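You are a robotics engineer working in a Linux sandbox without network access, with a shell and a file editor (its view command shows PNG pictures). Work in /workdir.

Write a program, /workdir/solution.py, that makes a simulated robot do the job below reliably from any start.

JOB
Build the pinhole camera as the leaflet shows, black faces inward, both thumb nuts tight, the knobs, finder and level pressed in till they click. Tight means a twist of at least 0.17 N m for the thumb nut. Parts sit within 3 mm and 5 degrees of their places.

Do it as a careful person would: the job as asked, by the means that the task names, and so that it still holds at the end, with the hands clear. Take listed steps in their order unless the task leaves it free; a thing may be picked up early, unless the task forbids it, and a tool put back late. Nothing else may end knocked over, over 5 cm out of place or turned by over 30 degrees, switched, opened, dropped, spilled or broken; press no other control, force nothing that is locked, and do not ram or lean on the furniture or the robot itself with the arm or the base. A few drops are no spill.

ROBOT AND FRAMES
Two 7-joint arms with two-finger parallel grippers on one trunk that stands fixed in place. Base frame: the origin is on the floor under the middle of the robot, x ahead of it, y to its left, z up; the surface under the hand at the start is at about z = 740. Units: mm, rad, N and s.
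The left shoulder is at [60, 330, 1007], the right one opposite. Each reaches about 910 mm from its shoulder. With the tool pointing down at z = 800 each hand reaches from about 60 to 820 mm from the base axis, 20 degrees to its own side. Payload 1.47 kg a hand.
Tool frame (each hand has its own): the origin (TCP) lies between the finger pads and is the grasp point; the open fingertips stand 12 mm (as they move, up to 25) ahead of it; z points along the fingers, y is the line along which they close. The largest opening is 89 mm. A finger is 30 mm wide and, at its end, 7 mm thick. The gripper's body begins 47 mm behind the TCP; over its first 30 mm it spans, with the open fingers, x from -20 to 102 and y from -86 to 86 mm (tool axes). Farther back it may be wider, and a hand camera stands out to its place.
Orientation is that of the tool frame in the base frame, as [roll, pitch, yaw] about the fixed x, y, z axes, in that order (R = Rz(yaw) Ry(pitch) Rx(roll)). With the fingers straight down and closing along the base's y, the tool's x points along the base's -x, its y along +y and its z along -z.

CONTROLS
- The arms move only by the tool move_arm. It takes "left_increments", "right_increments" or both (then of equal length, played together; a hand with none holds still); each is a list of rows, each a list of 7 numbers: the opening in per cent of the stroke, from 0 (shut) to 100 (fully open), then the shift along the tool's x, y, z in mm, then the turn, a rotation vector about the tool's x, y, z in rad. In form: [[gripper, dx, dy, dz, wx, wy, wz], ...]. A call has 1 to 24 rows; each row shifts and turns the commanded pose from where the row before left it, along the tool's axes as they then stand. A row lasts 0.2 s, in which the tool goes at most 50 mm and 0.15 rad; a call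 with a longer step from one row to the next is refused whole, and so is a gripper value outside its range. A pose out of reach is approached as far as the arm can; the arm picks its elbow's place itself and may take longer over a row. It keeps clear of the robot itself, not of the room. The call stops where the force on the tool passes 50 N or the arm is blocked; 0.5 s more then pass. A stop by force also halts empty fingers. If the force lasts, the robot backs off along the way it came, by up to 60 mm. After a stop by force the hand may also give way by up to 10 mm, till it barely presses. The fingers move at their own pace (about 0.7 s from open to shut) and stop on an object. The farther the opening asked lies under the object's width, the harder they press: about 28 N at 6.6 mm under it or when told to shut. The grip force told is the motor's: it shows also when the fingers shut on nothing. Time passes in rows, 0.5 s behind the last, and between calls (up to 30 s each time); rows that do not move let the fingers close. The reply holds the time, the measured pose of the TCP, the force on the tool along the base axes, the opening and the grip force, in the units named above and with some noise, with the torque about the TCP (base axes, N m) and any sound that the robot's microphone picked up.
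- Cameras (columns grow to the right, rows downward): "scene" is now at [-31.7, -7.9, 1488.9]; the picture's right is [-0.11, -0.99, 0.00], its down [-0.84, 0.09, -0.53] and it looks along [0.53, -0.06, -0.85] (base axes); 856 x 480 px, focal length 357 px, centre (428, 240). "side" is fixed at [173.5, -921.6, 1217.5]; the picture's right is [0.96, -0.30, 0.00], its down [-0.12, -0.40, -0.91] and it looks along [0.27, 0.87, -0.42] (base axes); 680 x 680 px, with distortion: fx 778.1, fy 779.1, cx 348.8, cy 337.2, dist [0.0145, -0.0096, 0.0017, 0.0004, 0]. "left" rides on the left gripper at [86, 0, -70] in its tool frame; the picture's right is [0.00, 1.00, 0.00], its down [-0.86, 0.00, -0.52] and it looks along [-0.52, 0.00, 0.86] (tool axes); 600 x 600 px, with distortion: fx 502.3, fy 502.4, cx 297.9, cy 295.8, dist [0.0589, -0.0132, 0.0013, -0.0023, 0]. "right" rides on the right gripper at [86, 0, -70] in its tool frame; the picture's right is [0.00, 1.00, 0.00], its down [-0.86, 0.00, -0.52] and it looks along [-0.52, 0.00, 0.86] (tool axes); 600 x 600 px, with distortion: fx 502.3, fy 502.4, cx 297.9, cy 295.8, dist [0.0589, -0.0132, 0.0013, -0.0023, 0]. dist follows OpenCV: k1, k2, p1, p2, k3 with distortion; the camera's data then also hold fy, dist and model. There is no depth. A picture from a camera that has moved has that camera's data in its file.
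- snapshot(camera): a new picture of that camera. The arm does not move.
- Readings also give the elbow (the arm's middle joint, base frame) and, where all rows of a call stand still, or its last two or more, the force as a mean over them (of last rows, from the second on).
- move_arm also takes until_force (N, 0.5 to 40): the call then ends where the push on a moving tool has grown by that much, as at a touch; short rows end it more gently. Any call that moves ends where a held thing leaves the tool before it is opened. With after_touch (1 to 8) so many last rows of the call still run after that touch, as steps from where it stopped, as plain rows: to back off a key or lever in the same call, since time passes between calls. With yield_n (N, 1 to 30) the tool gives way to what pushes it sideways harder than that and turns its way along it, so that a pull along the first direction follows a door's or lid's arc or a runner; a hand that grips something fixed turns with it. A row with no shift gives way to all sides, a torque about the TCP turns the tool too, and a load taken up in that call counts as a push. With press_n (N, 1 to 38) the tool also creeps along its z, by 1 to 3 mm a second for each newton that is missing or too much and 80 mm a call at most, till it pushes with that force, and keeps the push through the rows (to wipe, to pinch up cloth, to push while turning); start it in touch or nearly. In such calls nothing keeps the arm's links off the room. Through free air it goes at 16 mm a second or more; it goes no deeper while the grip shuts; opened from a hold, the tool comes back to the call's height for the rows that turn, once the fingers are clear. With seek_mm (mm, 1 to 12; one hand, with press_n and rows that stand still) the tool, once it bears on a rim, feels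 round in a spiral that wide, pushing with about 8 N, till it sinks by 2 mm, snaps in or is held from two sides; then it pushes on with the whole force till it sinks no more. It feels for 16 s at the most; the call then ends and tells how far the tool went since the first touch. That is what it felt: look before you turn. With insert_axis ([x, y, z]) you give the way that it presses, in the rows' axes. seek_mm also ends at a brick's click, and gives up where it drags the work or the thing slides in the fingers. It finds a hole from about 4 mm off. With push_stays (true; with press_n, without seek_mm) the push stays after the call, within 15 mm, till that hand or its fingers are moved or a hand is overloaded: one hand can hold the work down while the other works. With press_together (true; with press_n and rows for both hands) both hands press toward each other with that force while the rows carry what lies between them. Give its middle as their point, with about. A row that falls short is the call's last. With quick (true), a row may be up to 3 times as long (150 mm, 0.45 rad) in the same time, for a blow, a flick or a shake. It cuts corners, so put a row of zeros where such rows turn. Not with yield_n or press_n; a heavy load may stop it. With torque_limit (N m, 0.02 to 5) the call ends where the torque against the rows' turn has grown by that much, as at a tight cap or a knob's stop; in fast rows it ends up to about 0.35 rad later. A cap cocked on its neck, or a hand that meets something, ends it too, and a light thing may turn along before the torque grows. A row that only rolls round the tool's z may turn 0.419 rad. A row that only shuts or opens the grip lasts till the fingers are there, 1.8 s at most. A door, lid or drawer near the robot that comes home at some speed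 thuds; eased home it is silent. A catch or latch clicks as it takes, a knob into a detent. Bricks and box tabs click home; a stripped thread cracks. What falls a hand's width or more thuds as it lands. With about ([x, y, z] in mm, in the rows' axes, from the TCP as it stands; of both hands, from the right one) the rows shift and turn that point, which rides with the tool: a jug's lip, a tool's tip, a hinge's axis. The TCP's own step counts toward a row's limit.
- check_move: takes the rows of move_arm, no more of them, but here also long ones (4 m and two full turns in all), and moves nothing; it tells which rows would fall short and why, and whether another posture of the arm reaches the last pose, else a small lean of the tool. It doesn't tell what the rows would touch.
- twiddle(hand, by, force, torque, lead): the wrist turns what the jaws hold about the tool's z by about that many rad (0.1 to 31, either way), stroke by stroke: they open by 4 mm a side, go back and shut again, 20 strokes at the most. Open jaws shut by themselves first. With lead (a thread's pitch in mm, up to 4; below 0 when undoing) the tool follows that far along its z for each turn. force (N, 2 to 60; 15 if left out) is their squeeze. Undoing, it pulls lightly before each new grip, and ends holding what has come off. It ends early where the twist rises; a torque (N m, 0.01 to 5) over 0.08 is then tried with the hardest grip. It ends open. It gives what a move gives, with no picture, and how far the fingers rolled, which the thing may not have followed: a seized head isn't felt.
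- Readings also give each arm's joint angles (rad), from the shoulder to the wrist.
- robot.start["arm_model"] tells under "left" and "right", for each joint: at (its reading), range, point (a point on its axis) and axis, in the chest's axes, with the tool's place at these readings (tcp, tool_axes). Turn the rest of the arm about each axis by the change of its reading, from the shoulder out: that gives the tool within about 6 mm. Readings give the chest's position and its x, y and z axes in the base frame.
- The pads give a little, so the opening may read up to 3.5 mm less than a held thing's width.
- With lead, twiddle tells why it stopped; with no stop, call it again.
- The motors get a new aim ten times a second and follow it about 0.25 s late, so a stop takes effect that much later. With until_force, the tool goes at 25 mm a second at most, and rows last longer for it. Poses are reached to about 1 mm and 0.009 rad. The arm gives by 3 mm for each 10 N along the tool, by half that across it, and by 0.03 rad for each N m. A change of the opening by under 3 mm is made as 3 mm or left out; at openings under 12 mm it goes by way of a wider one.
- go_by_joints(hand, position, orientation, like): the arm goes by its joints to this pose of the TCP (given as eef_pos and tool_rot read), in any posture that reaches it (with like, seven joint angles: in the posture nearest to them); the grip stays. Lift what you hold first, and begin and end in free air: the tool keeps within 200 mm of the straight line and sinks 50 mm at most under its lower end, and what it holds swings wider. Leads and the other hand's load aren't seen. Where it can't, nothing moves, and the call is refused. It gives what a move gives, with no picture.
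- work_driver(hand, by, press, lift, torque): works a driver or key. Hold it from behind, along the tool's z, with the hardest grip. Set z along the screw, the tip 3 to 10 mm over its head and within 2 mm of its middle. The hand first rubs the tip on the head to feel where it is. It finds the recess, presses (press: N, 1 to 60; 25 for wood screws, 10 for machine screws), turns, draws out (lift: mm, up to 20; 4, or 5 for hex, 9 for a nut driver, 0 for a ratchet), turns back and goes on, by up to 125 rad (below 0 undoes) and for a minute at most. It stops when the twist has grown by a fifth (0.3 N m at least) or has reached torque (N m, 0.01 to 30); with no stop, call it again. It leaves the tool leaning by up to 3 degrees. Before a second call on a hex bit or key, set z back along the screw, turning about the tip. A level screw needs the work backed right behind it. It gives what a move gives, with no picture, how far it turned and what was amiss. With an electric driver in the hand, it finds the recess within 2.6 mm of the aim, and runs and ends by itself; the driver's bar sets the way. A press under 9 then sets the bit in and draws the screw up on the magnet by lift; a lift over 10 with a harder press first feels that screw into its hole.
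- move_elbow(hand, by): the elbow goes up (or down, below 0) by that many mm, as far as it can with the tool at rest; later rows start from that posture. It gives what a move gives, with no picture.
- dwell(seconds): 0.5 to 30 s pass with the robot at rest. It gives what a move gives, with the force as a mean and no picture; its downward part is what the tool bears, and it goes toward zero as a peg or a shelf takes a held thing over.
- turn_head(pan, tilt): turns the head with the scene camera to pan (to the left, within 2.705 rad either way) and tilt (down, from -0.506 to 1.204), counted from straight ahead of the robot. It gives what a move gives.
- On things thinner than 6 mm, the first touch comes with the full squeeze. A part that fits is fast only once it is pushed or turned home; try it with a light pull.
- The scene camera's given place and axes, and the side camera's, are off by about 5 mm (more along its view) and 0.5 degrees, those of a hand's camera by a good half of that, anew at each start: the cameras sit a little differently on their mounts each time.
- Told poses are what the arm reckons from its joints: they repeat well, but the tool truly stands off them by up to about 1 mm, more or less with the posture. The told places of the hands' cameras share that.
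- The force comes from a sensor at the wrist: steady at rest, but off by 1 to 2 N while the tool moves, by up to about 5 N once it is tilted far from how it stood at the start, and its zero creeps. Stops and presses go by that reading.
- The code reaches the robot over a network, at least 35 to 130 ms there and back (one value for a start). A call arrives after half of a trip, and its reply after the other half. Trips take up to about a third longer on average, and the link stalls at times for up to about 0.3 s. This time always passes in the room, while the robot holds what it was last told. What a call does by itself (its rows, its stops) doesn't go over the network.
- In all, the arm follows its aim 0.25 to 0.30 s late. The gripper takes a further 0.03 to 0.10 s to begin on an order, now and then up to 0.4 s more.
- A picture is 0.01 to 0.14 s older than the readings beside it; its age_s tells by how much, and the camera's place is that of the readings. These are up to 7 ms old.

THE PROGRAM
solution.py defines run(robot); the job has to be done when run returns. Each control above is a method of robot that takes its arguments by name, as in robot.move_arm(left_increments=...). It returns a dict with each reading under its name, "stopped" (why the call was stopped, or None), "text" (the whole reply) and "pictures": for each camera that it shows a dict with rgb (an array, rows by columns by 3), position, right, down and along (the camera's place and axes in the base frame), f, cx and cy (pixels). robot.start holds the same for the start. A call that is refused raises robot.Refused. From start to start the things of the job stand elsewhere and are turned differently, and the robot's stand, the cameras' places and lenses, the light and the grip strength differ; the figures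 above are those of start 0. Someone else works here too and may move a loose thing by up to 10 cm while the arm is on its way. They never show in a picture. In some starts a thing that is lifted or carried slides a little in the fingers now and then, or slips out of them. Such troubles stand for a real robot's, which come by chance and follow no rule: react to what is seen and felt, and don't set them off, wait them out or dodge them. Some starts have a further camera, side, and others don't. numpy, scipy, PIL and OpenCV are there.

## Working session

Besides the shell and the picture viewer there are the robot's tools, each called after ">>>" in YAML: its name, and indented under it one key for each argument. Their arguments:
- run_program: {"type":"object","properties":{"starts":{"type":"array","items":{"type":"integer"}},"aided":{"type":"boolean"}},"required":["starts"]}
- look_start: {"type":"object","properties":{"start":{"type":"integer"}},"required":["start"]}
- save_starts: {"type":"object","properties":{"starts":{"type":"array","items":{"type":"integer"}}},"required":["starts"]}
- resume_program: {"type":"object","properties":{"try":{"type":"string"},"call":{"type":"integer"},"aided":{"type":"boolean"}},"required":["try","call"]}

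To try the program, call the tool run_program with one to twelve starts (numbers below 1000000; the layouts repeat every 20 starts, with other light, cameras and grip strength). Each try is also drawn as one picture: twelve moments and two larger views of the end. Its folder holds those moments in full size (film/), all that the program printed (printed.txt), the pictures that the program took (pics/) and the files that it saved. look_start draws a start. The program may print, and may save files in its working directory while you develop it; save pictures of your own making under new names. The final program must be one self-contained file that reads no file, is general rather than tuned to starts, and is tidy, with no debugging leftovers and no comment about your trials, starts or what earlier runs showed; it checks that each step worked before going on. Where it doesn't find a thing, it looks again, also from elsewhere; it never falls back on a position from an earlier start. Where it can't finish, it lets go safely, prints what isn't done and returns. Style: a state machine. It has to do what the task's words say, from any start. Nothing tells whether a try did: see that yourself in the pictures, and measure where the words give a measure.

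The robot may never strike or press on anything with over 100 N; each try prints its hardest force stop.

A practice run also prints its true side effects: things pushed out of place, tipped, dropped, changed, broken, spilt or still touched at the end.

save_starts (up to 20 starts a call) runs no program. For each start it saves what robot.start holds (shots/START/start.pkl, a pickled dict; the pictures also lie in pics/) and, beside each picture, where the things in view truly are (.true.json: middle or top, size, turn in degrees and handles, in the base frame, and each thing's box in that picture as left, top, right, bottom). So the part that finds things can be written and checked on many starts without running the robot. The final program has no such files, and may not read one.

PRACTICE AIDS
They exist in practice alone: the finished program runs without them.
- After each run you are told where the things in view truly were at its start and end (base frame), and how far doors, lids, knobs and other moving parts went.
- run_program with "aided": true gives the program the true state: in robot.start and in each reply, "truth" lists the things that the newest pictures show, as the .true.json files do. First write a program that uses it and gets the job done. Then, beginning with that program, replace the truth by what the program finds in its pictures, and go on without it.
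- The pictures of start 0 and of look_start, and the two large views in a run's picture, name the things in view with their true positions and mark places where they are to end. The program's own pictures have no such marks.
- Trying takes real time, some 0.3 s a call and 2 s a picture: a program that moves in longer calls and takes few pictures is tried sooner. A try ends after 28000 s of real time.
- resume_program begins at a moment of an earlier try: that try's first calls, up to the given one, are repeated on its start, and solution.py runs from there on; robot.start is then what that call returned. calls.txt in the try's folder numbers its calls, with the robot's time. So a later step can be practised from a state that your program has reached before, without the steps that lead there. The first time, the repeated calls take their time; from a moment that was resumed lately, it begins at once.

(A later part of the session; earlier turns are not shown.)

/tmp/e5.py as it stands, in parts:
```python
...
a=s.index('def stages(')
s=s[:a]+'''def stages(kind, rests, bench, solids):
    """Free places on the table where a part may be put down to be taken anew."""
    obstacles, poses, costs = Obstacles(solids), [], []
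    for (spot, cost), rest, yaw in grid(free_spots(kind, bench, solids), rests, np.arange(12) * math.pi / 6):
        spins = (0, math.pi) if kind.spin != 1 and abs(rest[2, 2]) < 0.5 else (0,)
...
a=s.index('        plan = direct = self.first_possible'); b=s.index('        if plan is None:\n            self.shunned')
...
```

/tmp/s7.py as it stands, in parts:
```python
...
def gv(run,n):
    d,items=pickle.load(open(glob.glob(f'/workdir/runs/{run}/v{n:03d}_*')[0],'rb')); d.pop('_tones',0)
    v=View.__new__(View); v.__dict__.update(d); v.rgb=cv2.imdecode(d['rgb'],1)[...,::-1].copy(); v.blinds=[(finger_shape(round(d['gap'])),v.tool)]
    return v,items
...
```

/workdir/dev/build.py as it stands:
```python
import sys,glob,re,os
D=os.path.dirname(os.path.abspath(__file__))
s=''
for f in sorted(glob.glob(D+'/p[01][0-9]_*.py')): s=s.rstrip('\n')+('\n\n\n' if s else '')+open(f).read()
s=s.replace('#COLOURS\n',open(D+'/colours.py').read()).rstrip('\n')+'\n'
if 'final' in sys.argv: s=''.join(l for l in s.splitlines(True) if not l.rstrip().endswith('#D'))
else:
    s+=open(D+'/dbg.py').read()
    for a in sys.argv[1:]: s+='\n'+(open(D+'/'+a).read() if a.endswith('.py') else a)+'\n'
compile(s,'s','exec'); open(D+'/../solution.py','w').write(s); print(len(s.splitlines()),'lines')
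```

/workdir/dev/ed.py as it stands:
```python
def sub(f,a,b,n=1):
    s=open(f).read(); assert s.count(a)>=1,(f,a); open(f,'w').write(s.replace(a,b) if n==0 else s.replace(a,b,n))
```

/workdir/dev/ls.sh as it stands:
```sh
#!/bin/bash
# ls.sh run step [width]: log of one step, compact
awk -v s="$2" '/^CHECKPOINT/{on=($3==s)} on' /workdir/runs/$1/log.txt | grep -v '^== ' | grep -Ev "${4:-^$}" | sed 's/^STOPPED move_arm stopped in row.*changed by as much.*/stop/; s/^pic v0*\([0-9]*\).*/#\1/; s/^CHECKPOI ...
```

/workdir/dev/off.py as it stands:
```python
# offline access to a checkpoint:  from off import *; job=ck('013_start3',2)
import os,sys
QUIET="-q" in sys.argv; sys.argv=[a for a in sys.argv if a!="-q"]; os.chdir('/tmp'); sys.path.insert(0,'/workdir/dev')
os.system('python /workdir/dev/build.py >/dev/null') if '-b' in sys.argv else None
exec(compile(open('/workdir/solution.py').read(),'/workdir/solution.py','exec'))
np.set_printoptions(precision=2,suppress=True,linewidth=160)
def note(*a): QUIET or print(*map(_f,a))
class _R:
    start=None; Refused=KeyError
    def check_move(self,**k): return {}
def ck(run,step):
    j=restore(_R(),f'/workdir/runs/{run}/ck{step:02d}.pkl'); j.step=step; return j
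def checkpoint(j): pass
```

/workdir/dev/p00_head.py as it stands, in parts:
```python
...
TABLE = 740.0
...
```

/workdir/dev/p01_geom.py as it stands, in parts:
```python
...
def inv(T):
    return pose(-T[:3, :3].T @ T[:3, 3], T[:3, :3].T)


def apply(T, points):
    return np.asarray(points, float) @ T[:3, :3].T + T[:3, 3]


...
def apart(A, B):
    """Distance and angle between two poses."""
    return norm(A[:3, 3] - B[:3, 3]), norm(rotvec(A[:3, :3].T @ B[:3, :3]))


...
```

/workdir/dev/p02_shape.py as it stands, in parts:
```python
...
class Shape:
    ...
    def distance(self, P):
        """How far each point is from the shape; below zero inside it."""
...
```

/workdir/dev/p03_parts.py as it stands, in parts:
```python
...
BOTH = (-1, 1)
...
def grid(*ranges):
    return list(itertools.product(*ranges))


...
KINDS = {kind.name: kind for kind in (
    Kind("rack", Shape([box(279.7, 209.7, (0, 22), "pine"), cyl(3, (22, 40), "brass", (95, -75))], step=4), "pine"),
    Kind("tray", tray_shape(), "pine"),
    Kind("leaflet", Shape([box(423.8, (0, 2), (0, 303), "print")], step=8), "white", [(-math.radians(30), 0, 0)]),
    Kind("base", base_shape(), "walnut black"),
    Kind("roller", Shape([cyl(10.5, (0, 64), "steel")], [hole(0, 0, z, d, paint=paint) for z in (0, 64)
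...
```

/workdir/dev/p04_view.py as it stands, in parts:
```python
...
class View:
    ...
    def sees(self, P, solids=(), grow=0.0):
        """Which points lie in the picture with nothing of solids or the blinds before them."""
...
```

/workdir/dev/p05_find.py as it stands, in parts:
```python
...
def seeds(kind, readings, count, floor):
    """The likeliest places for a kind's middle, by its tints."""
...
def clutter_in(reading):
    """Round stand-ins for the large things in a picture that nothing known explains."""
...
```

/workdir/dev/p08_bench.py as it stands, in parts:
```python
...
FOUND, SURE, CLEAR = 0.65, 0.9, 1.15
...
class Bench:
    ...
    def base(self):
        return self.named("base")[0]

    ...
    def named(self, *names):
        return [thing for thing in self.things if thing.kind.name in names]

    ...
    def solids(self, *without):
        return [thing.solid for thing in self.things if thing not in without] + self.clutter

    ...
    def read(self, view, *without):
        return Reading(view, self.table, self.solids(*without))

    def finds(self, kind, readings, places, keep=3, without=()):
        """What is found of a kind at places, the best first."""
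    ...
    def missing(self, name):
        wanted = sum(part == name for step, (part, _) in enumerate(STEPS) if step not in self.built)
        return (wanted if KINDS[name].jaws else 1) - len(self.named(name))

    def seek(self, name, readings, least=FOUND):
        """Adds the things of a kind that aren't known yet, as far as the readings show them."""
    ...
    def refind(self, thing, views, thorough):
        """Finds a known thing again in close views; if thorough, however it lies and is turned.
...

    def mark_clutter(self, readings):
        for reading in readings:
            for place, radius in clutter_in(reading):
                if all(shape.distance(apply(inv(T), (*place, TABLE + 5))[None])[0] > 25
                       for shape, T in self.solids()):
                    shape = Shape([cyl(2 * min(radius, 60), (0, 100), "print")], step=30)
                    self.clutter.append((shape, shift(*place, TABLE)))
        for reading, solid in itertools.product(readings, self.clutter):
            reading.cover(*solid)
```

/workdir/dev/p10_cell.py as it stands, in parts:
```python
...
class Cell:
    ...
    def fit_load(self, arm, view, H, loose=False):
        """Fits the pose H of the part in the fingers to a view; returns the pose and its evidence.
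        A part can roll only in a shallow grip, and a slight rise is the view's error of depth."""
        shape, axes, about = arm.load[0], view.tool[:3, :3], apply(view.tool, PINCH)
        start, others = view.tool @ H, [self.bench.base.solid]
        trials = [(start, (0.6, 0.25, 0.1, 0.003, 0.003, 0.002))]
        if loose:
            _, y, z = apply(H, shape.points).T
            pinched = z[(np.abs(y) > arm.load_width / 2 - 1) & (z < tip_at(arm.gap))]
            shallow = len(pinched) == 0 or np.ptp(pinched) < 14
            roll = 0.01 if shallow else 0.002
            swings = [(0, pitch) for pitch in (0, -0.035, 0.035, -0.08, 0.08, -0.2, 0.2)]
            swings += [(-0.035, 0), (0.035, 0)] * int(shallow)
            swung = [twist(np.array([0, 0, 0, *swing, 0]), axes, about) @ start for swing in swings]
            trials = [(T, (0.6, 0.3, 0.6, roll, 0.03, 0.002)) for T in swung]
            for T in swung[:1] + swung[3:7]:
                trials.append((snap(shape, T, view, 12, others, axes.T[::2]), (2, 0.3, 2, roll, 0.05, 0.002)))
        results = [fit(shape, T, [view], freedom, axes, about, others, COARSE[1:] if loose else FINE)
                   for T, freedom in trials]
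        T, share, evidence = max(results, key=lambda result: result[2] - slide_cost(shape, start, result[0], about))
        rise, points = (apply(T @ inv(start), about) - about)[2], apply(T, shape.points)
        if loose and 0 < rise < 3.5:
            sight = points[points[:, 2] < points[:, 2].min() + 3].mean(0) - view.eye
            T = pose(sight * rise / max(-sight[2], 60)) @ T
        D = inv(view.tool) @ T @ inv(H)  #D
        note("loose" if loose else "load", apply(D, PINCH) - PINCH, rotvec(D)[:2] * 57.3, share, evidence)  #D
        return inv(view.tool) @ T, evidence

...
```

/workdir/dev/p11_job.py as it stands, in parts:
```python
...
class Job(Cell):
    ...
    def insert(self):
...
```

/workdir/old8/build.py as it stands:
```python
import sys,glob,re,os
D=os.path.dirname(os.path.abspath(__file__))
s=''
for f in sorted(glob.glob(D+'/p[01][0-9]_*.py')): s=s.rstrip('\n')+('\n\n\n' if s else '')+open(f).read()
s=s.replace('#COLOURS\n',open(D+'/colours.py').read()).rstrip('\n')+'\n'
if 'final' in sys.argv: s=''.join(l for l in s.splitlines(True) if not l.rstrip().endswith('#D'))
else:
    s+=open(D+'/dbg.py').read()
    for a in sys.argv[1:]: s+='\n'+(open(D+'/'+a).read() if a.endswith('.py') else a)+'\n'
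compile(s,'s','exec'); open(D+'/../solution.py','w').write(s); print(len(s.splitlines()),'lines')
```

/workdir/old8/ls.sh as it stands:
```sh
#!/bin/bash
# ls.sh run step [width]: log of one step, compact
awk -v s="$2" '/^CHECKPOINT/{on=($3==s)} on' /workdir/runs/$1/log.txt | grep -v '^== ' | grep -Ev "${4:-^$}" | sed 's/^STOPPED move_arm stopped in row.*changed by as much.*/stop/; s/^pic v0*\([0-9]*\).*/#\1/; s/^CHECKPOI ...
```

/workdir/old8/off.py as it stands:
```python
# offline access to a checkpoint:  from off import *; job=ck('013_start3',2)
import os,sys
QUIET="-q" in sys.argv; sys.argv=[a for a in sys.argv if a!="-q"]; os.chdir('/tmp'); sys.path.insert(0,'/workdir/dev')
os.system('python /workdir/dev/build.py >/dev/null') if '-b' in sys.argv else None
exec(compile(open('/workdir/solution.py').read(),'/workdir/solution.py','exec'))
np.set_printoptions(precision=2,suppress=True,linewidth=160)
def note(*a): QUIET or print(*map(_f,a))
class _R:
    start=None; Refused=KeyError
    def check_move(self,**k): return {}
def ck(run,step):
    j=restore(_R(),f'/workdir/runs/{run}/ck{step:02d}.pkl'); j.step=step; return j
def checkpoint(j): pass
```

View /workdir/v/a.png

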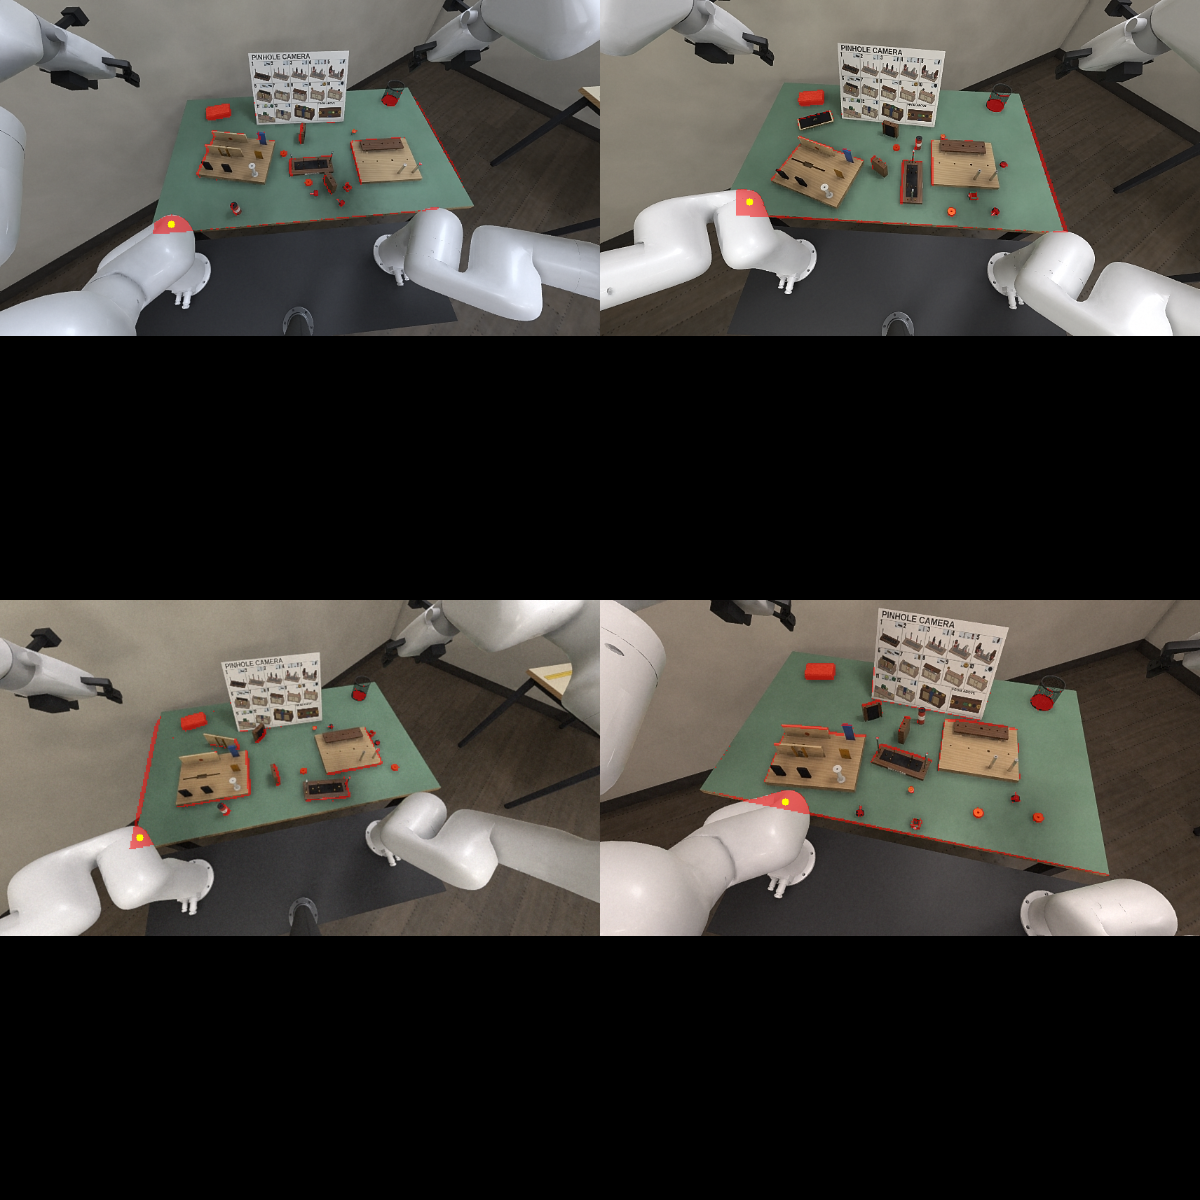

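```bash
cd /workdir/dev; export OMP_NUM_THREADS=1; python - <<'E'
from ed import sub
sub('p08_bench.py','''    def mark_clutter(self, readings):
        for reading in readings:
            for place, radius in clutter_in(reading):
                if all(shape.distance(apply(inv(T), (*place, TABLE + 5))[None])[0] > 25
                       for shape, T in self.solids()):
''','''    def mark_clutter(self, readings):
        """Marks large things that aren't of the kit. The head, which also sees the arms, is asked
        only about places that the hands haven't seen."""
        for reading in readings:
            for place, radius in clutter_in(reading):
                spot = np.array([[*place, TABLE + 5]])
                seen = reading is readings[-1] and any(other.view.sees(spot)[0] for other in readings[:-1])
                if not seen and all(shape.distance(apply(inv(T), spot))[0] > 25 for shape, T in self.solids()):
''')
E
python build.py; X='^base|^stop|STOPPED|^leaning|^told|^verify|^touch|^pressed|SOUND|^lowered'; ./ls.sh 036_start64 15 100 "$X" | cut -c1-2300; ./ls.sh 036_start73 15 100 "$X" | cut -c1-1600;  ./ls.sh 036_start72 14 100 "$X" | cut -c1-2000
```

```text
2873 lines
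CK step 15 knob call 648|inspect knob moved [-2.0 2.1 4.5] 6.40 zz -0.05 merit 1.70 0.94 0.76 -0.79|#94|plan knob  right 11.07 tip [4.5 0.0 7.5] tilts 47.82 45.00 gap 40.40 early 4.00|approach knob moved [-0.9 -1.4 -0.0] 0.87 zz -0.05 merit 1.47 0.87 0.61 -0.68|#95|gap 23.60 24.40 [1.0 0.3 1.7]|load [0.9 -0.1 -0.0] [-0.0 0.0] 0.23 -2.02|loose [0.6 -0.2 1.1] [-0.0 -0.9] 0.76 14.69|lead 16.71 needs 3.51|host [-0.1 0.1 0.3] 0.13 0.93|#96|load [0.0 -0.2 0.0] [0.1 0.0] 0.76 15.52|host [-0.1 0.2 0.3] 0.15 0.88|#97|aligned [0.2 -0.2] [-0.1 0.1 0.2]|load [-0.1 -0.0 0.0] [0.0 0.0] 0.76 15.97|loose [-0.3 -0.0 0.3] [0.0 0.0] 0.81 17.79|lead 1.81 needs 5.54|host [-0.2 0.2 0.0] 0.17 0.87|#98|retry 1 missed [-0.1 0.3] aim [0.5 -0.2]|retry 2 missed [-0.1 -0.4] aim [0.8 0.0]|retry 3 missed [0.1 -0.2] aim [0.8 0.0]|retry 4 missed [0.7 0.1] aim [-1.0 0.0]|load [-0.1 0.0 0.0] [-0.0 -0.0] 0.74 13.90|loose [-0.3 -0.0 0.3] [-0.0 -0.1] 0.75 14.23|lead 0.34 needs 5.13|host [-0.2 0.2 -0.1] 0.14 0.86|#99|retry 5 missed [-1.0 -0.5] aim [-0.8 0.2]|retry 6 missed [-0.7 0.4] aim [1.2 -0.5]|retry 7 missed [1.0 -0.2] aim [0.8 0.8]|retry 8 missed [0.3 1.0] aim [-1.5 0.2]|load [-0.1 -0.0 0.1] [-0.0 0.0] 0.73 13.10|loose [-0.5 -0.0 0.5] [-0.0 0.0] 0.81 15.63|lead 2.53 needs 5.19|host [-0.2 0.2 0.2] 0.14 0.88|#100|retry 9 missed [-1.3 0.5] aim [1.5 0.5]|retry 10 missed [1.7 1.1] aim [0.5 -1.0]|retry 11 missed [0.9 -0.0] aim [0.5 -1.0]|retry 12 missed [0.4 -1.6] aim [1.8 0.0]|TROUBLE unjam the knob sticks 15.1 mm over its seat|inspect knob moved [2.1 -2.6 -4.5] 2.82 zz -0.00 merit 1.44 0.94 0.51 -0.61|#101|inspect knob moved [1.9 -2.7 -4.5] 2.95 zz -0.00 merit 1.51 0.93 0.58 -0.63|#102|plan knob  right 10.74 tip [-2.0 0.0 3.5] tilts 60.04 30.00 gap 40.40 early 4.00|approach knob moved [-0.1 -0.2 -0.0] 0.94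 zz -0.00 merit 1.62 0.95 0.66 -0.65|#103|gap 23.60 24.40 [1.1 0.3 1.8]|load [-0.7 0.1 -0.0] [-0.1 0.1] 0.55 11.31|loose [-1.2 0.1 -0.1] [-0.1 2.1] 0.63 14.52|lead 3.21 needs 4.81|host [-0.1 0.1 0.1] 0.12 0.94|#104|load [-0.1 -0.3 0.0] [-0.0 0.1] 0.58 11.72|host [-0.1 0.2 0.2] 0.07 0.92|#105|aligned [-0.2 0.3] [-0.1 -0.0 -0.2]|#106|
CK step 15 knob call 628|inspect knob moved [-1.5 0.2 -0.0] 1.40 zz -0.00 merit 1.45 0.94 0.52 -0.79|#94|inspect knob moved [-1.4 0.2 -0.0] 1.45 zz -0.00 merit 1.46 0.94 0.52 -0.70|#95|plan knob  right 8.15 tip [-1.0 0.0 5.3] tilts 60.07 30.00 gap 40.40 early 4.00|approach knob moved [-0.1 -0.2 -0.0] 0.60 zz -0.00 merit 1.58 0.93 0.66 -0.84|#96|gap 23.50 24.40 [0.2 0.1 -0.5]|load [0.0 0.1 0.0] [-0.3 -0.2] 0.48 7.39|loose [0.1 0.1 -0.1] [-0.1 -1.3] 0.53 8.98|lead 1.61 needs 3.68|host [0.0 -0.0 -0.1] 0.07 0.79|#97|load [0.0 0.0 0.0] [-0.2 -0.1] 0.54 10.19|host [0.1 -0.1 -0.2] 0.06 0.74|#98|aligned [-0.6 0.3] [-0.0 -0.2 0.0]|load [-0.0 -0.0 0.0] [-0.2 -0.1] 0.57 11.74|loose [-0.1 -0.0 0.0] [-0.1 -0.6] 0.59 12.24|lead 0.46 needs 4.43|host [-0.0 -0.0 0.0] 0.05 0.74|#99|retry 1 missed [-0.4 0.3] aim [0.2 0.0]|retry 2 missed [0.3 -0.2] aim [-0.8 -0.2]|retry 3 missed [-0.8 -0.5] aim [0.8 0.2]|retry 4 missed [0.7 -0.0] aim [0.2 0.8]|load [-0.1 -0.2 -0.0] [-0.1 -0.3] 0.59 12.54|loose [-0.0 -0.1 0.0] [-0.0 -1.2] 0.65 15.11|lead 2.47 needs 4.68|host [-0.0 0.0 0.1] 0.10 0.72|#100|retry 5 missed [1.1 0.9] aim [0.2 0.5]|retry 6 missed [0.2 0.5] aim [-1.2 0.2]|retry 7 missed [-0.8 0.6] aim [0.0 -0.8]|retry 8 missed [-0.2 -0.8] aim [-1.5 0.0]|#101|
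CK step 14 knob call 466|held down right 34.38 [0.3 0.2 1.5] [-5.1 -2.3 10.8]|TEXT {'right_still pressing with': 10, 'fingers rolled': 0.541, 'strokes': 2}|CK step 14 knob call 480|held down left 34.38 [0.3 -1.1 1.5] [-1.6 7.7 8.7]|TEXT {'left_still pressing with': 10, 'fingers rolled': 0.349, 'strokes': 2}|CK step 14 knob call 498|inspect knob moved [-11.9 14.4 -0.0] 174.76 zz -0.00 merit 1.67 0.97 0.77 -0.28|#73|plan knob STAGE right 14.34 tip [3.8 0.0 20.5] tilts 29.85 30.00 gap 40.40 early 0.00|approach knob moved [-0.1 0.3 -0.0] 0.41 zz -0.00 merit 1.55 0.90 0.66 -0.61|#74|gap 23.60 24.40 [1.3 1.0 0.2]|load [-0.4 -0.0 0.0] [0.0 -0.0] 0.63 16.05|loose [0.1 -0.1 0.1] [0.0 -2.1] 0.68 18.42|lead 1.97 needs 5.96|#75|inspect knob moved [-2.8 -3.2 -0.0] 0.10 zz -0.00 merit 1.66 0.93 0.74 -0.70|#76|plan knob  right 8.98 tip [3.6 0.0 9.8] tilts 30.01 60.00 gap 40.40 early 4.00|approach knob moved [-0.7 -0.1 -0.0] 2.77 zz -0.00 merit 1.67 0.95 0.72 -0.79|#77|gap 23.90 24.40 [1.3 1.1 0.5]|load [-0.9 -0.0 -0.1] [0.0 -0.1] 0.63 12.71|loose [-1.0 -0.2 0.6] [-0.0 -4.3] 0.79 18.82|lead 6.09 needs 5.43|#78|host [-0.3 -0.4 0.1] 0.16 0.74|#79|load [0.1 -0.0 -0.0] [-0.0 -0.1] 0.64 12.02|host [-0.1 -0.4 0.3] 0.10 0.64|#80|aligned [-0.3 0.3] [0.0 0.1 -0.2]|load [0.0 -0.0 0.0] [-0.0 -0.0] 0.66 12.76|loose [0.0 -0.0 0.0] [-0.0 -0.6] 0.68 13.34|lead 0.57 needs 4.64|#81|host [-0.1 -0.1 -0.4] 0.16 0.54|#82|retry 1 missed [0.5 0.1] aim [-0.2 0.0]|retry 2 missed [0.5 -0.3] aim [-0.5 0.0]|retry 3 missed [-0.7 0.2] aim [-0.2 -0.2]|retry 4 missed [-0.1 -0.8] aim [-0.2 0.2]|load [0.1 0.0 0.0] [-0.0 -0.1] 0.68 13.61|loose [0.0 0.0 0.1] [-0.0 -0.5] 0.70 14.25|lead 0.61 needs 4.82|#83|host [0.1 -0.4 -0.5] 0.17 0.55|#84|retry 5 missed [-0.3 0.5] aim [-0.8 -0.2]|retry 6 missed [-0.3 -0.1] aim [1.2 0.2]|#85|
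```

```bash
cd /workdir/dev; X='^base|^stop|STOPPED|^leaning|^told|^verify|^touch|^pressed|SOUND|^lowered'; ./ls.sh 036_start64 17 100 "$X" | cut -c1-2300; ./ls.sh 036_start69 17 100 "$X" | cut -c1-3000;  ./ls.sh 036_start72 17 100 "$X" | cut -c1-2300
```

```text
CK step 17 finder call 787|inspect finder moved [0.4 2.8 -7.0] 91.05 zz -0.00 merit 1.48 0.80 0.68 -0.56|#112|inspect finder moved [0.5 2.7 -7.1] 91.05 zz -0.00 merit 1.52 0.84 0.67 -0.57|#113|plan finder STAGE left 14.54 tip [0.0 -7.1 13.5] tilts 14.95 15.00 gap 44 early 0.00|approach finder moved [0.2 0.1 -0.0] 0.47 zz -0.00 merit 1.48 0.81 0.68 -1.12|#114|gap 28.10 28 [0.2 0.5 0.0]|load [-0.4 -0.2 0.0] [0.1 0.1] 0.62 32.20|loose [-0.6 -0.2 0.2] [0.3 0.5] 0.65 34.68|lead 2.27 needs 8.66|#115|inspect finder moved [-0.3 0.5 0.0] 0.15 zz -0.00 merit 1.68 0.95 0.73 -1.00|#116|plan finder  right 6.87 tip [0.0 -5.0 15.3] tilts 60.07 30.00 gap 44 early 2.00|approach finder moved [0.4 0.1 -0.0] 0.21 zz -0.00 merit 1.54 0.89 0.64 -1.05|#117|gap 28.10 28 [0.6 0.3 2.1]|load [-0.3 0.1 -0.0] [-0.1 -0.1] 0.66 31.34|loose [-0.9 0.1 0.2] [-0.3 0.7] 0.70 35.92|lead 4.33 needs 8.95|host [-0.2 -0.8 0.8] -0.06 0.74|#118|load [-0.0 -0.0 -0.0] [-0.1 -0.0] 0.68 33.24|host [-0.2 -1.0 0.6] -0.04 0.74|#119|aligned [0.3 -0.3] [0.1 0.2 -0.2]|load [0.0 0.0 0.0] [-0.1 -0.1] 0.68 33.34|loose [-0.1 -0.0 0.2] [-0.2 -0.1] 0.69 34.15|lead 0.73 needs 8.87|host [-0.0 -0.8 0.7] -0.08 0.76|#120|retry 1 missed [0.2 -0.6] aim [-0.2 0.0]|retry 2 missed [-0.6 -0.8] aim [0.0 0.2]|retry 3 missed [0.3 0.1] aim [-0.5 0.2]|retry 4 missed [-0.5 -0.8] aim [-0.5 0.2]|load [-0.0 -0.0 0.0] [-0.0 -0.0] 0.68 33.53|loose [-0.1 -0.1 0.1] [-0.1 0.0] 0.68 34.29|lead 0.68 needs 8.84|host [-0.0 -0.9 0.6] -0.06 0.67|#121|retry 5 missed [-1.0 -0.7] aim [-0.5 0.2]|retry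 6 missed [-0.7 0.2] aim [1.0 0.0]|#122|
CK step 17 finder call 687|inspect finder moved [-1.9 -0.5 -0.0] 2.85 zz 0.00 merit 1.67 0.95 0.73 -0.59|#106|plan finder STAGE right 8.73 tip [0.0 7.0 13.0] tilts 0.12 0.00 gap 44 early 0.00|approach finder NOT FOUND [-1.3 12.7 0.0] 16.40 zz 0.00 merit -0.52 -0.54 0.02 -0.75|#107|TROUBLE approach the finder isn't seen before the fingers|inspect finder NOT FOUND [-6.2 10.6 15.7] 118.80 zz 0.88 merit -0.33 -0.55 0.23 -0.68|#108|inspect finder NOT FOUND [-4.0 13.3 7.1] 158.31 zz 1.00 merit -0.71 -0.76 0.05 -0.71|#109|TROUBLE inspect the finder isn't where it was seen|seek finder [389.4 -531.5 749.0] 0.00 1.63 0.92 0.71|#110|inspect finder moved [-0.3 0.2 -0.0] 0.06 zz 0.00 merit 1.64 0.96 0.68 -0.83|#111|plan finder  right 8.72 tip [0.0 -7.6 11.6] tilts 44.93 45.00 gap 44 early 2.00|approach finder moved [0.6 -0.1 0.0] 0.80 zz 0.00 merit 1.49 0.85 0.64 -1.46|#112|gap 28.10 28 [-0.7 0.5 -0.1]|load [-0.0 -0.3 -0.1] [-0.0 0.0] 0.43 12.66|loose [0.1 -0.2 -0.4] [1.5 0.9] 0.52 20.75|lead 8.09 needs 5.01|host [0.1 0.5 0.0] 0.09 0.88|#113|load [0.1 0.0 -0.1] [-0.1 -0.0] 0.47 15.92|host [0.1 -0.2 0.2] -0.04 0.86|#114|aligned [0.3 -0.1] [-0.1 0.0 0.1]|load [0.1 -0.0 -0.1] [-0.1 -0.1] 0.50 18.57|loose [1.0 -0.1 -0.8] [-0.6 -1.5] 0.65 31.24|lead 12.68 needs 6.92|host [0.2 -0.2 0.3] -0.05 0.85|#115|retry 1 missed [1.0 1.0] aim [0.0 0.0]|retry 2 missed [-0.5 -0.0] aim [0.2 0.0]|retry 3 missed [0.6 0.6] aim [0.2 -0.2]|retry 4 missed [0.9 0.2] aim [0.0 -0.2]|load [0.0 -0.0 -0.0] [-0.0 0.0] 0.61 27.50|loose [0.1 -0.1 -0.1] [-0.1 0.0] 0.61 27.72|lead 0.22 needs 7.57|host [0.2 -0.2 0.4] -0.02 0.84|#116|retry 5 missed [0.5 -0.1] aim [0.0 -0.2]|retry 6 missed [-0.6 -0.4] aim [-0.2 0.5]|retry 7 missed [-0.2 0.4] aim [0.2 -0.5]|retry 8 missed [-0.5 -0.2]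 aim [0.2 -0.8]|load [-0.5 0.0 -0.1] [-0.0 -0.0] 0.31 -0.36|loose [1.3 -0.0 1.6] [-0.1 -0.1] 0.59 25.78|lead 26.14 needs 1.20|#117|load [-0.0 -0.0 -0.1] [-0.1 0.0] 0.40 8.92|load [-0.0 -0.0 -0.1] [0.0 0.0] 0.54 24.48|lead 15.57 needs 1.65|#118|SLID|host [0.2 -0.1 0.2] -0.02 0.85|#119|retry 9 missed [-0.5 -0.3] aim [0.5 -0.8]|#120|
CK step 17 finder call 705|inspect finder moved [-5.9 -1.4 -4.8] 90.04 zz 0.00 merit 1.62 0.93 0.69 -0.94|#102|plan finder STAGE right 8.32 tip [0.0 7.0 13.0] tilts 0.03 0.00 gap 44 early 0.00|approach finder moved [-0.2 0.7 0.0] 0.37 zz 0.00 merit 1.59 0.87 0.72 -0.86|#103|gap 28.10 28 [1.2 0.9 0.3]|load [-1.1 0.0 -0.1] [-0.0 -0.4] 0.66 35.47|loose [-1.2 0.1 0.0] [-0.0 -0.6] 0.67 37.44|lead 2.06 needs 9.23|#104|inspect finder moved [1.3 -1.6 0.0] 0.09 zz -0.00 merit 1.68 0.94 0.74 -1.02|#105|plan finder  right 6.87 tip [0.0 -5.0 15.3] tilts 60.03 30.00 gap 44 early 2.00|approach finder moved [-0.1 0.2 -0.0] 0.18 zz -0.00 merit 1.57 0.93 0.63 -1.05|#106|gap 28.10 28 [1.5 0.8 0.3]|load [-0.2 -0.4 -0.0] [-0.0 -0.1] 0.71 39.53|loose [-0.3 -0.4 0.2] [-0.2 -0.3] 0.72 40.14|lead 0.71 needs 10.11|host [-0.1 0.4 1.1] 0.19 0.62|#107|load [0.0 -0.1 0.0] [-0.1 -0.1] 0.69 37.21|host [0.1 0.5 0.9] 0.13 0.57|#108|aligned [0.2 -0.5] [0.1 -0.1 0.1]|load [0.0 -0.0 -0.0] [-0.1 -0.1] 0.67 35.50|loose [0.0 -0.1 0.0] [-0.3 -0.1] 0.68 35.86|lead 0.41 needs 9.16|host [-0.1 0.6 0.8] 0.10 0.62|#109|retry 1 missed [0.0 -1.1] aim [0.0 0.0]|retry 2 missed [0.1 0.0] aim [-0.8 0.0]|retry 3 missed [-0.9 -0.7] aim [-0.5 0.2]|retry 4 missed [-0.6 0.1] aim [0.8 0.0]|load [0.0 -0.0 -0.0] [-0.1 -0.0] 0.68 35.75|loose [-0.0 -0.1 -0.0] [-0.2 0.0] 0.68 35.79|lead 0.04 needs 9.20|host [0.2 0.5 0.9] 0.17 0.63|#110|retry 5 missed [0.4 -0.1] aim [1.0 0.2]|retry 6 missed [0.2 -0.8] aim [1.0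 0.2]|retry 7 missed [0.5 -0.2] aim [1.2 0.2]|retry 8 missed [0.4 -0.3] aim [1.2 0.2]|#111|
```

```bash
cd /workdir/runs; for r in 64 65 67 68 69 71 72 73 74; do echo -n "$r: "; awk '/^CHECKPOINT/{printf "| %s ", $3} /^SOUND/{printf "[%s] ", $3 $4 $5 $6} /^STOPPED twiddle/{printf "{%s} ", substr($0,17,60)} /^pressed/{printf "p%s ", $2}' 036_start$r/log.txt | sed 's/^.*| 11 /| 11 /' | cut -c1-900; echo; done | cut -c1-700
```

```text
64: | 11 | 12 {the twist at the wrist rose to the torque asked for} | 13 {the twist at the wrist rose to the torque asked for} | 14 {the twist at the wrist rose to the torque asked for} | 14 {the twist at the wrist rose to the torque asked for} | 14 [snap] p0.17 | 15 [snap] p-0.03 | 16 [snap] p0.07 | 17 [snap] p0.17 | 18 

65: | 11 | 12 {the twist at the wrist rose to the torque asked for} | 13 {the twist at the wrist rose to the torque asked for} | 14 {the twist at the wrist rose to the torque asked for} | 14 {the twist at the wrist rose to the torque asked for} | 14 [snap] p0.17 | 15 [snap] p1.57 | 16 [snap] p1.47 | 17 [snap] p1.47 | 18 

67: | 11 | 12 {the twist at the wrist rose to the torque asked for} | 13 {the twist at the wrist rose to the torque asked for} | 14 {the twist at the wrist rose to the torque asked for} | 14 {the twist at the wrist rose to the torque asked for} | 14 [snap] p0.37 | 15 [snap] p0.37 | 16 [snap] p0.37 | 17 [snap] p0.17 | 18 

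68: | 11 | 12 {the twist at the wrist rose to the torque asked for} | 13 {the twist at the wrist rose to the torque asked for} | 14 {the twist at the wrist rose to the torque asked for} | 14 {the twist at the wrist rose to the torque asked for} | 14 [snap] p0.17 | 15 [snap] p0.17 | 16 [snap] p0.07 | 17 [snap] p-0.03 | 18 

69: | 11 | 12 {the twist at the wrist rose to the torque asked for} | 13 {the twist at the wrist rose to the torque asked for} | 14 {the twist at the wrist rose to the torque asked for} | 14 {the twist at the wrist rose to the torque asked for} | 14 [snap] p-0.13 | 15 [snap] p-0.03 | 16 [snap] p-0.23 | 17 [snap] p-0.23 | 18 

71: | 11 | 12 {the twist at the wrist rose to the torque asked for} | 13 {the twist at the wrist rose to the torque asked for} | 14 {the twist at the wrist rose to the torque asked for} | 14 {the twist at the wrist rose to the torque asked for} | 14 [snap] p0.47 | 15 [snap] p0.17 | 16 [snap] p0.17 | 17 [snap] p-0.13 | 18 

72: | 11 | 12 {the twist at the wrist rose to the torque asked for} | 13 {the twist at the wrist rose to the torque asked for} | 14 {the twist at the wrist rose to the torque asked for} | 14 {the twist at the wrist rose to the torque asked for} | 14 [snap] p0.07 | 15 [snap] p-0.13 | 16 [snap] p-0.13 | 17 [snap] p-0.13 | 18 

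73: | 11 | 12 {the twist at the wrist rose to the torque asked for} | 13 {the twist at the wrist rose to the torque asked for} | 14 {the twist at the wrist rose to the torque asked for} | 14 {the twist at the wrist rose to the torque asked for} | 14 [snap] p0.07 | 15 [snap] p0.47 | 16 [snap] p0.37 | 17 [snap] p0.27 | 18 

74: | 11 | 12 {the twist at the wrist rose to the torque asked for} | 13 {the twist at the wrist rose to the torque asked for} | 14 {the twist at the wrist rose to the torque asked for} | 14 {the twist at the wrist rose to the torque asked for} | 14 [snap] p0.07 | 15 [snap] p0.07 | 16 [snap] p-0.13 | 17 [snap] p0.07 | 18 
```

```bash
cd /workdir/dev; export OMP_NUM_THREADS=1; cat > /tmp/z12.py <<'E'
import sys,re; sys.path.insert(0,'/workdir/dev'); sys.path.insert(0,'/tmp')
from off import *
from s7 import gv
for run,step,name,ns in (('036_start65',18,'shutter',(175,176,177,178)),('036_start75',10,'pinhole plate',(59,60,61,62))):
    j=ck(run,step); b=j.bench; b.things.remove(b.named(name)[0]); V=[gv(run,n)[0] for n in ns]
    b.seek(name,[b.read(V[0])],CLEAR); th=b.named(name)[0]; print(th.slotted,th.middle)
    for views,thorough in ((V[1:2],True),(V[1:3],True),(V[3:],False)):
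        f=b.refind(th,views,thorough); print('  ',bool(f),b.doubt.T[:3,3]-th.T[:3,3],'%.1f'%(apart(b.doubt.T,th.T)[1]*57.3),b.doubt.merit,b.doubt.support); th.T=b.doubt.T
E
python /tmp/z12.py; cat > /tmp/z13.py <<'E'
import sys,re; sys.path.insert(0,'/workdir/dev'); sys.path.insert(0,'/tmp')
from off import *
from s7 import gv
for run,step,n in (('036_start65',5,25),('036_start65',5,34),('036_start65',5,49),('036_start65',5,29)):
    j=ck(run,step); a=j.arms[0]; v,items=gv(run,n); j.bench.base.T=items[1][1] if n!=29 else j.bench.base.T
    a.gap=a.load_width=23.6; H=inv(v.tool)@items[0][1]; a.load=(KINDS['spool'].shape,H)
    N,e=j.fit_load(a,v,H,True); print(n,'foot',(N-H)[:3,3])
E
python /tmp/z13.py; cat /tmp/k12.py | head -30
```

```text
loose [1.1 0.0 -0.3] [0.1 -0.0] 0.65 33.39
25 foot [ 1.08 -0.09 -0.3 ]
loose [1.5 -0.1 -0.4] [-0.1 0.0] 0.66 34.90
34 foot [ 1.54 -0.   -0.41]
loose [1.4 -0.1 -0.4] [-0.0 0.0] 0.69 37.66
49 foot [ 1.43 -0.05 -0.38]
loose [0.1 -0.4 0.0] [2.9 -0.4] 0.25 -1.15
29 foot [-0.35 -3.38  0.06]
import sys; sys.path.insert(0,'/workdir/dev')
from off import *
import glob
def gv(p):
    d,items=pickle.load(open(p,'rb')); d.pop('_tones',0)
    v=View.__new__(View); v.__dict__.update(d); v.rgb=cv2.imdecode(d['rgb'],1)[...,::-1].copy(); v.blinds=[(finger_shape(round(d['gap'])),v.tool)]
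    return v,items
for run in sys.argv[1:]:
    step=14; first=False
    for l in open(f'/workdir/runs/{run}/log.txt'):
        if l.startswith('CHECKPOINT'): step=int(l.split()[2])
        if l.startswith('gap'): first=True
        if l.startswith('pic') and first and ('slid' in l or 'sight' in l):
            first=False; v,it=gv(f'/workdir/runs/{run}/{l.split()[1]}.pkl')
            try: j=ck(run,step)
            except FileNotFoundError: j=ck('018_start5',14)
            arm=j.arms[0]; H=inv(v.tool)@it['slid' in l][1]; arm.load=(j.kind.shape,H)
            if 'sight' in l and len(it)>1: j.bench.base.T=it[1][1]
            held, slid = (j.fit_load(arm, v, H, loose) for loose in (False, True)); m=j.has_slid(arm,v,held,slid); D=slid[0]@inv(held[0])
            print(run,l.split()[1],j.kind.name,'ev %.1f %.1f'%(held[1],slid[1]),'gone %.1f'%gone(j.kind.shape,held[0],slid[0]),np.round(rotvec(D)[:2]*57.3,1),'SLID'*int(m))Traceback (most recent call last):
  File "/tmp/z12.py", line 6, in <module>
    b.seek(name,[b.read(V[0])],CLEAR); th=b.named(name)[0]; print(th.slotted,th.middle)
                                          ~~~~~~~~~~~~~^^^
IndexError: list index out of range
```

```bash
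cd /workdir/dev; export OMP_NUM_THREADS=1; cat > /tmp/z14.py <<'E'
import sys,re; sys.path.insert(0,'/workdir/dev'); sys.path.insert(0,'/tmp')
from off import *
from s7 import gv
for run,step,name,ns in (('036_start65',18,'shutter',(175,176,177,178)),('036_start75',10,'pinhole plate',(59,60,61,62))):
    j=ck(run,step); b=j.bench; print(b.named(name)[0].middle); b.things.remove(b.named(name)[0]); V=[gv(run,n)[0] for n in ns]; k=KINDS[name]
    r=[b.read(V[0])]; S=seeds(k,r,4,b.floor); print(np.array(S), b.missing(name), [T[:3,3] for s,T in b.clutter])
    for f in b.finds(k,r,S): print(f.middle,f.merit,f.evidence)
E
python /tmp/z14.py
```

```text
[468.54 289.2  792.  ]
[[464.44 286.77 810.  ]] 1 [array([764., 554., 740.]), array([ 804., -356.,  740.])]
[467.98 286.5  810.  ] 1.0696972721929798 2.3019818472088693
[497.69 153.37 778.35]
[[500.05 152.06 796.35]] 1 [array([828.  , 342.77, 740.  ]), array([ 862., -498.,  740.])]
[496.7  154.34 796.35] 1.0636265057414496 2.2792992448932137
```

```bash
cd /workdir/dev; export OMP_NUM_THREADS=1; python - <<'E'
from ed import sub
sub('p10_cell.py','''            swings += [(-0.035, 0), (0.035, 0)] * int(shallow)
''','''            swings += [(k * angle, 0) for k, angle in grid(BOTH, (0.035, 0.08)[:1 + (shape.radius > 25)]) if shallow]
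''')
E
python build.py; sed -i 's/,CLEAR)/)/' /tmp/z12.py; python /tmp/z12.py; python /tmp/z13.py | tail -2
```

```text
2873 lines
seek shutter [468.0 286.5 810.0] 1.00 1.07 0.67 0.40
True [468.54 289.2  792.  ]
   True [ 1.34 -1.39  0.17] 0.2 1.3373587774024873 0.6778952992314312
   True [-3.08 -0.3   0.05] 0.0 1.3590726450496076 0.5768332489964341
   True [ 1.11 -0.06  0.04] 0.1 1.1128585742771238 0.6157159786495925
seek pinhole plate [496.7 154.3 796.3] 1.00 1.06 0.61 0.45
True [497.69 153.37 778.35]
   True [-1.78 -0.63  0.02] 0.0 1.283610924961593 0.7578094564159318
   True [ 0.57 -0.77  0.02] 0.3 1.1965556428341253 0.7190813654448321
   True [-0.55  0.59  0.02] 0.1 1.245144415637621 0.7894901985134808
loose [0.2 0.1 -0.0] [6.0 2.5] 0.61 29.35
29 foot [ 2.77 -6.15 -1.08]
```

```bash
cd /workdir/runs; for f in 0[12]*/log.txt 03*/log.txt; do awk -v f=${f%/*} '/^CHECKPOINT/{s=$4} /^== /{st=$2} /left the tool|slipped out/{if(/TROUBLE/)printf "%s:%s:%s ", f,s,st}' $f; done; echo; for f in 024*/log.txt 026*/log.txt 036*/log.txt; do awk -v f=${f%/*} '/^CHECKPOINT/{s=$4} /^== /{st=$2} /^SLID/{printf "%s:%s:%s ", substr(f,10),s,st}' $f; done; echo
```

```text
020_start5:knob:grip 023_start5:knob:grip 024_start40:top:carry 024_start41:top:grip 024_start44:baffle:carry 024_start46:top:grip 024_start46:top:grip 024_start47:roller:carry 024_start50:top:carry 024_start50:top:recover 026_start59:roller:carry 026_start59:top:carry 026_start60:roller:carry 026_start60:baffle:carry 026_start60:end:grip 026_start60:end:grip 026_start60:thumb:grip 026_start62:front:carry 026_start62:finder:grip 032_start56:thumb:recover 036_start65:shutter:grip 036_start75:pinhole:grip 
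40:end:carry 41:end:unjam 41:front:carry 42:baffle:carry 42:spool:carry 42:window:carry 43:roller:carry 44:baffle:carry 46:end:carry 46:front:carry 46:window:carry 46:top:carry 46:top:carry 46:top:carry 51:window:carry 51:window:carry 51:window:carry 51:window:carry 51:window:carry 51:window:carry 51:window:carry 52:film:carry 52:spool:carry 45:front:unjam 53:front:unjam 53:thumb:carry 53:finder:carry 54:thumb:unjam 55:window:carry 56:top:carry 58:thumb:unjam 58:knob:carry 59:pinhole:carry 60:knob:carry 61:thumb:unjam 61:thumb:unjam 62:top:carry 63:knob:carry 63:knob:carry 63:knob:carry 64:front:unjam 65:film:carry 65:spool:unjam 65:spool:unjam 65:thumb:carry 65:knob:carry 65:knob:carry 65:finder:carry 67:front:carry 67:level:unjam 67:finder:unjam 68:finder:carry 69:finder:unjam 72:level:unjam 73:roller:carry 74:front:unjam 74:knob:carry 75:end:carry 75:end:carry 
```

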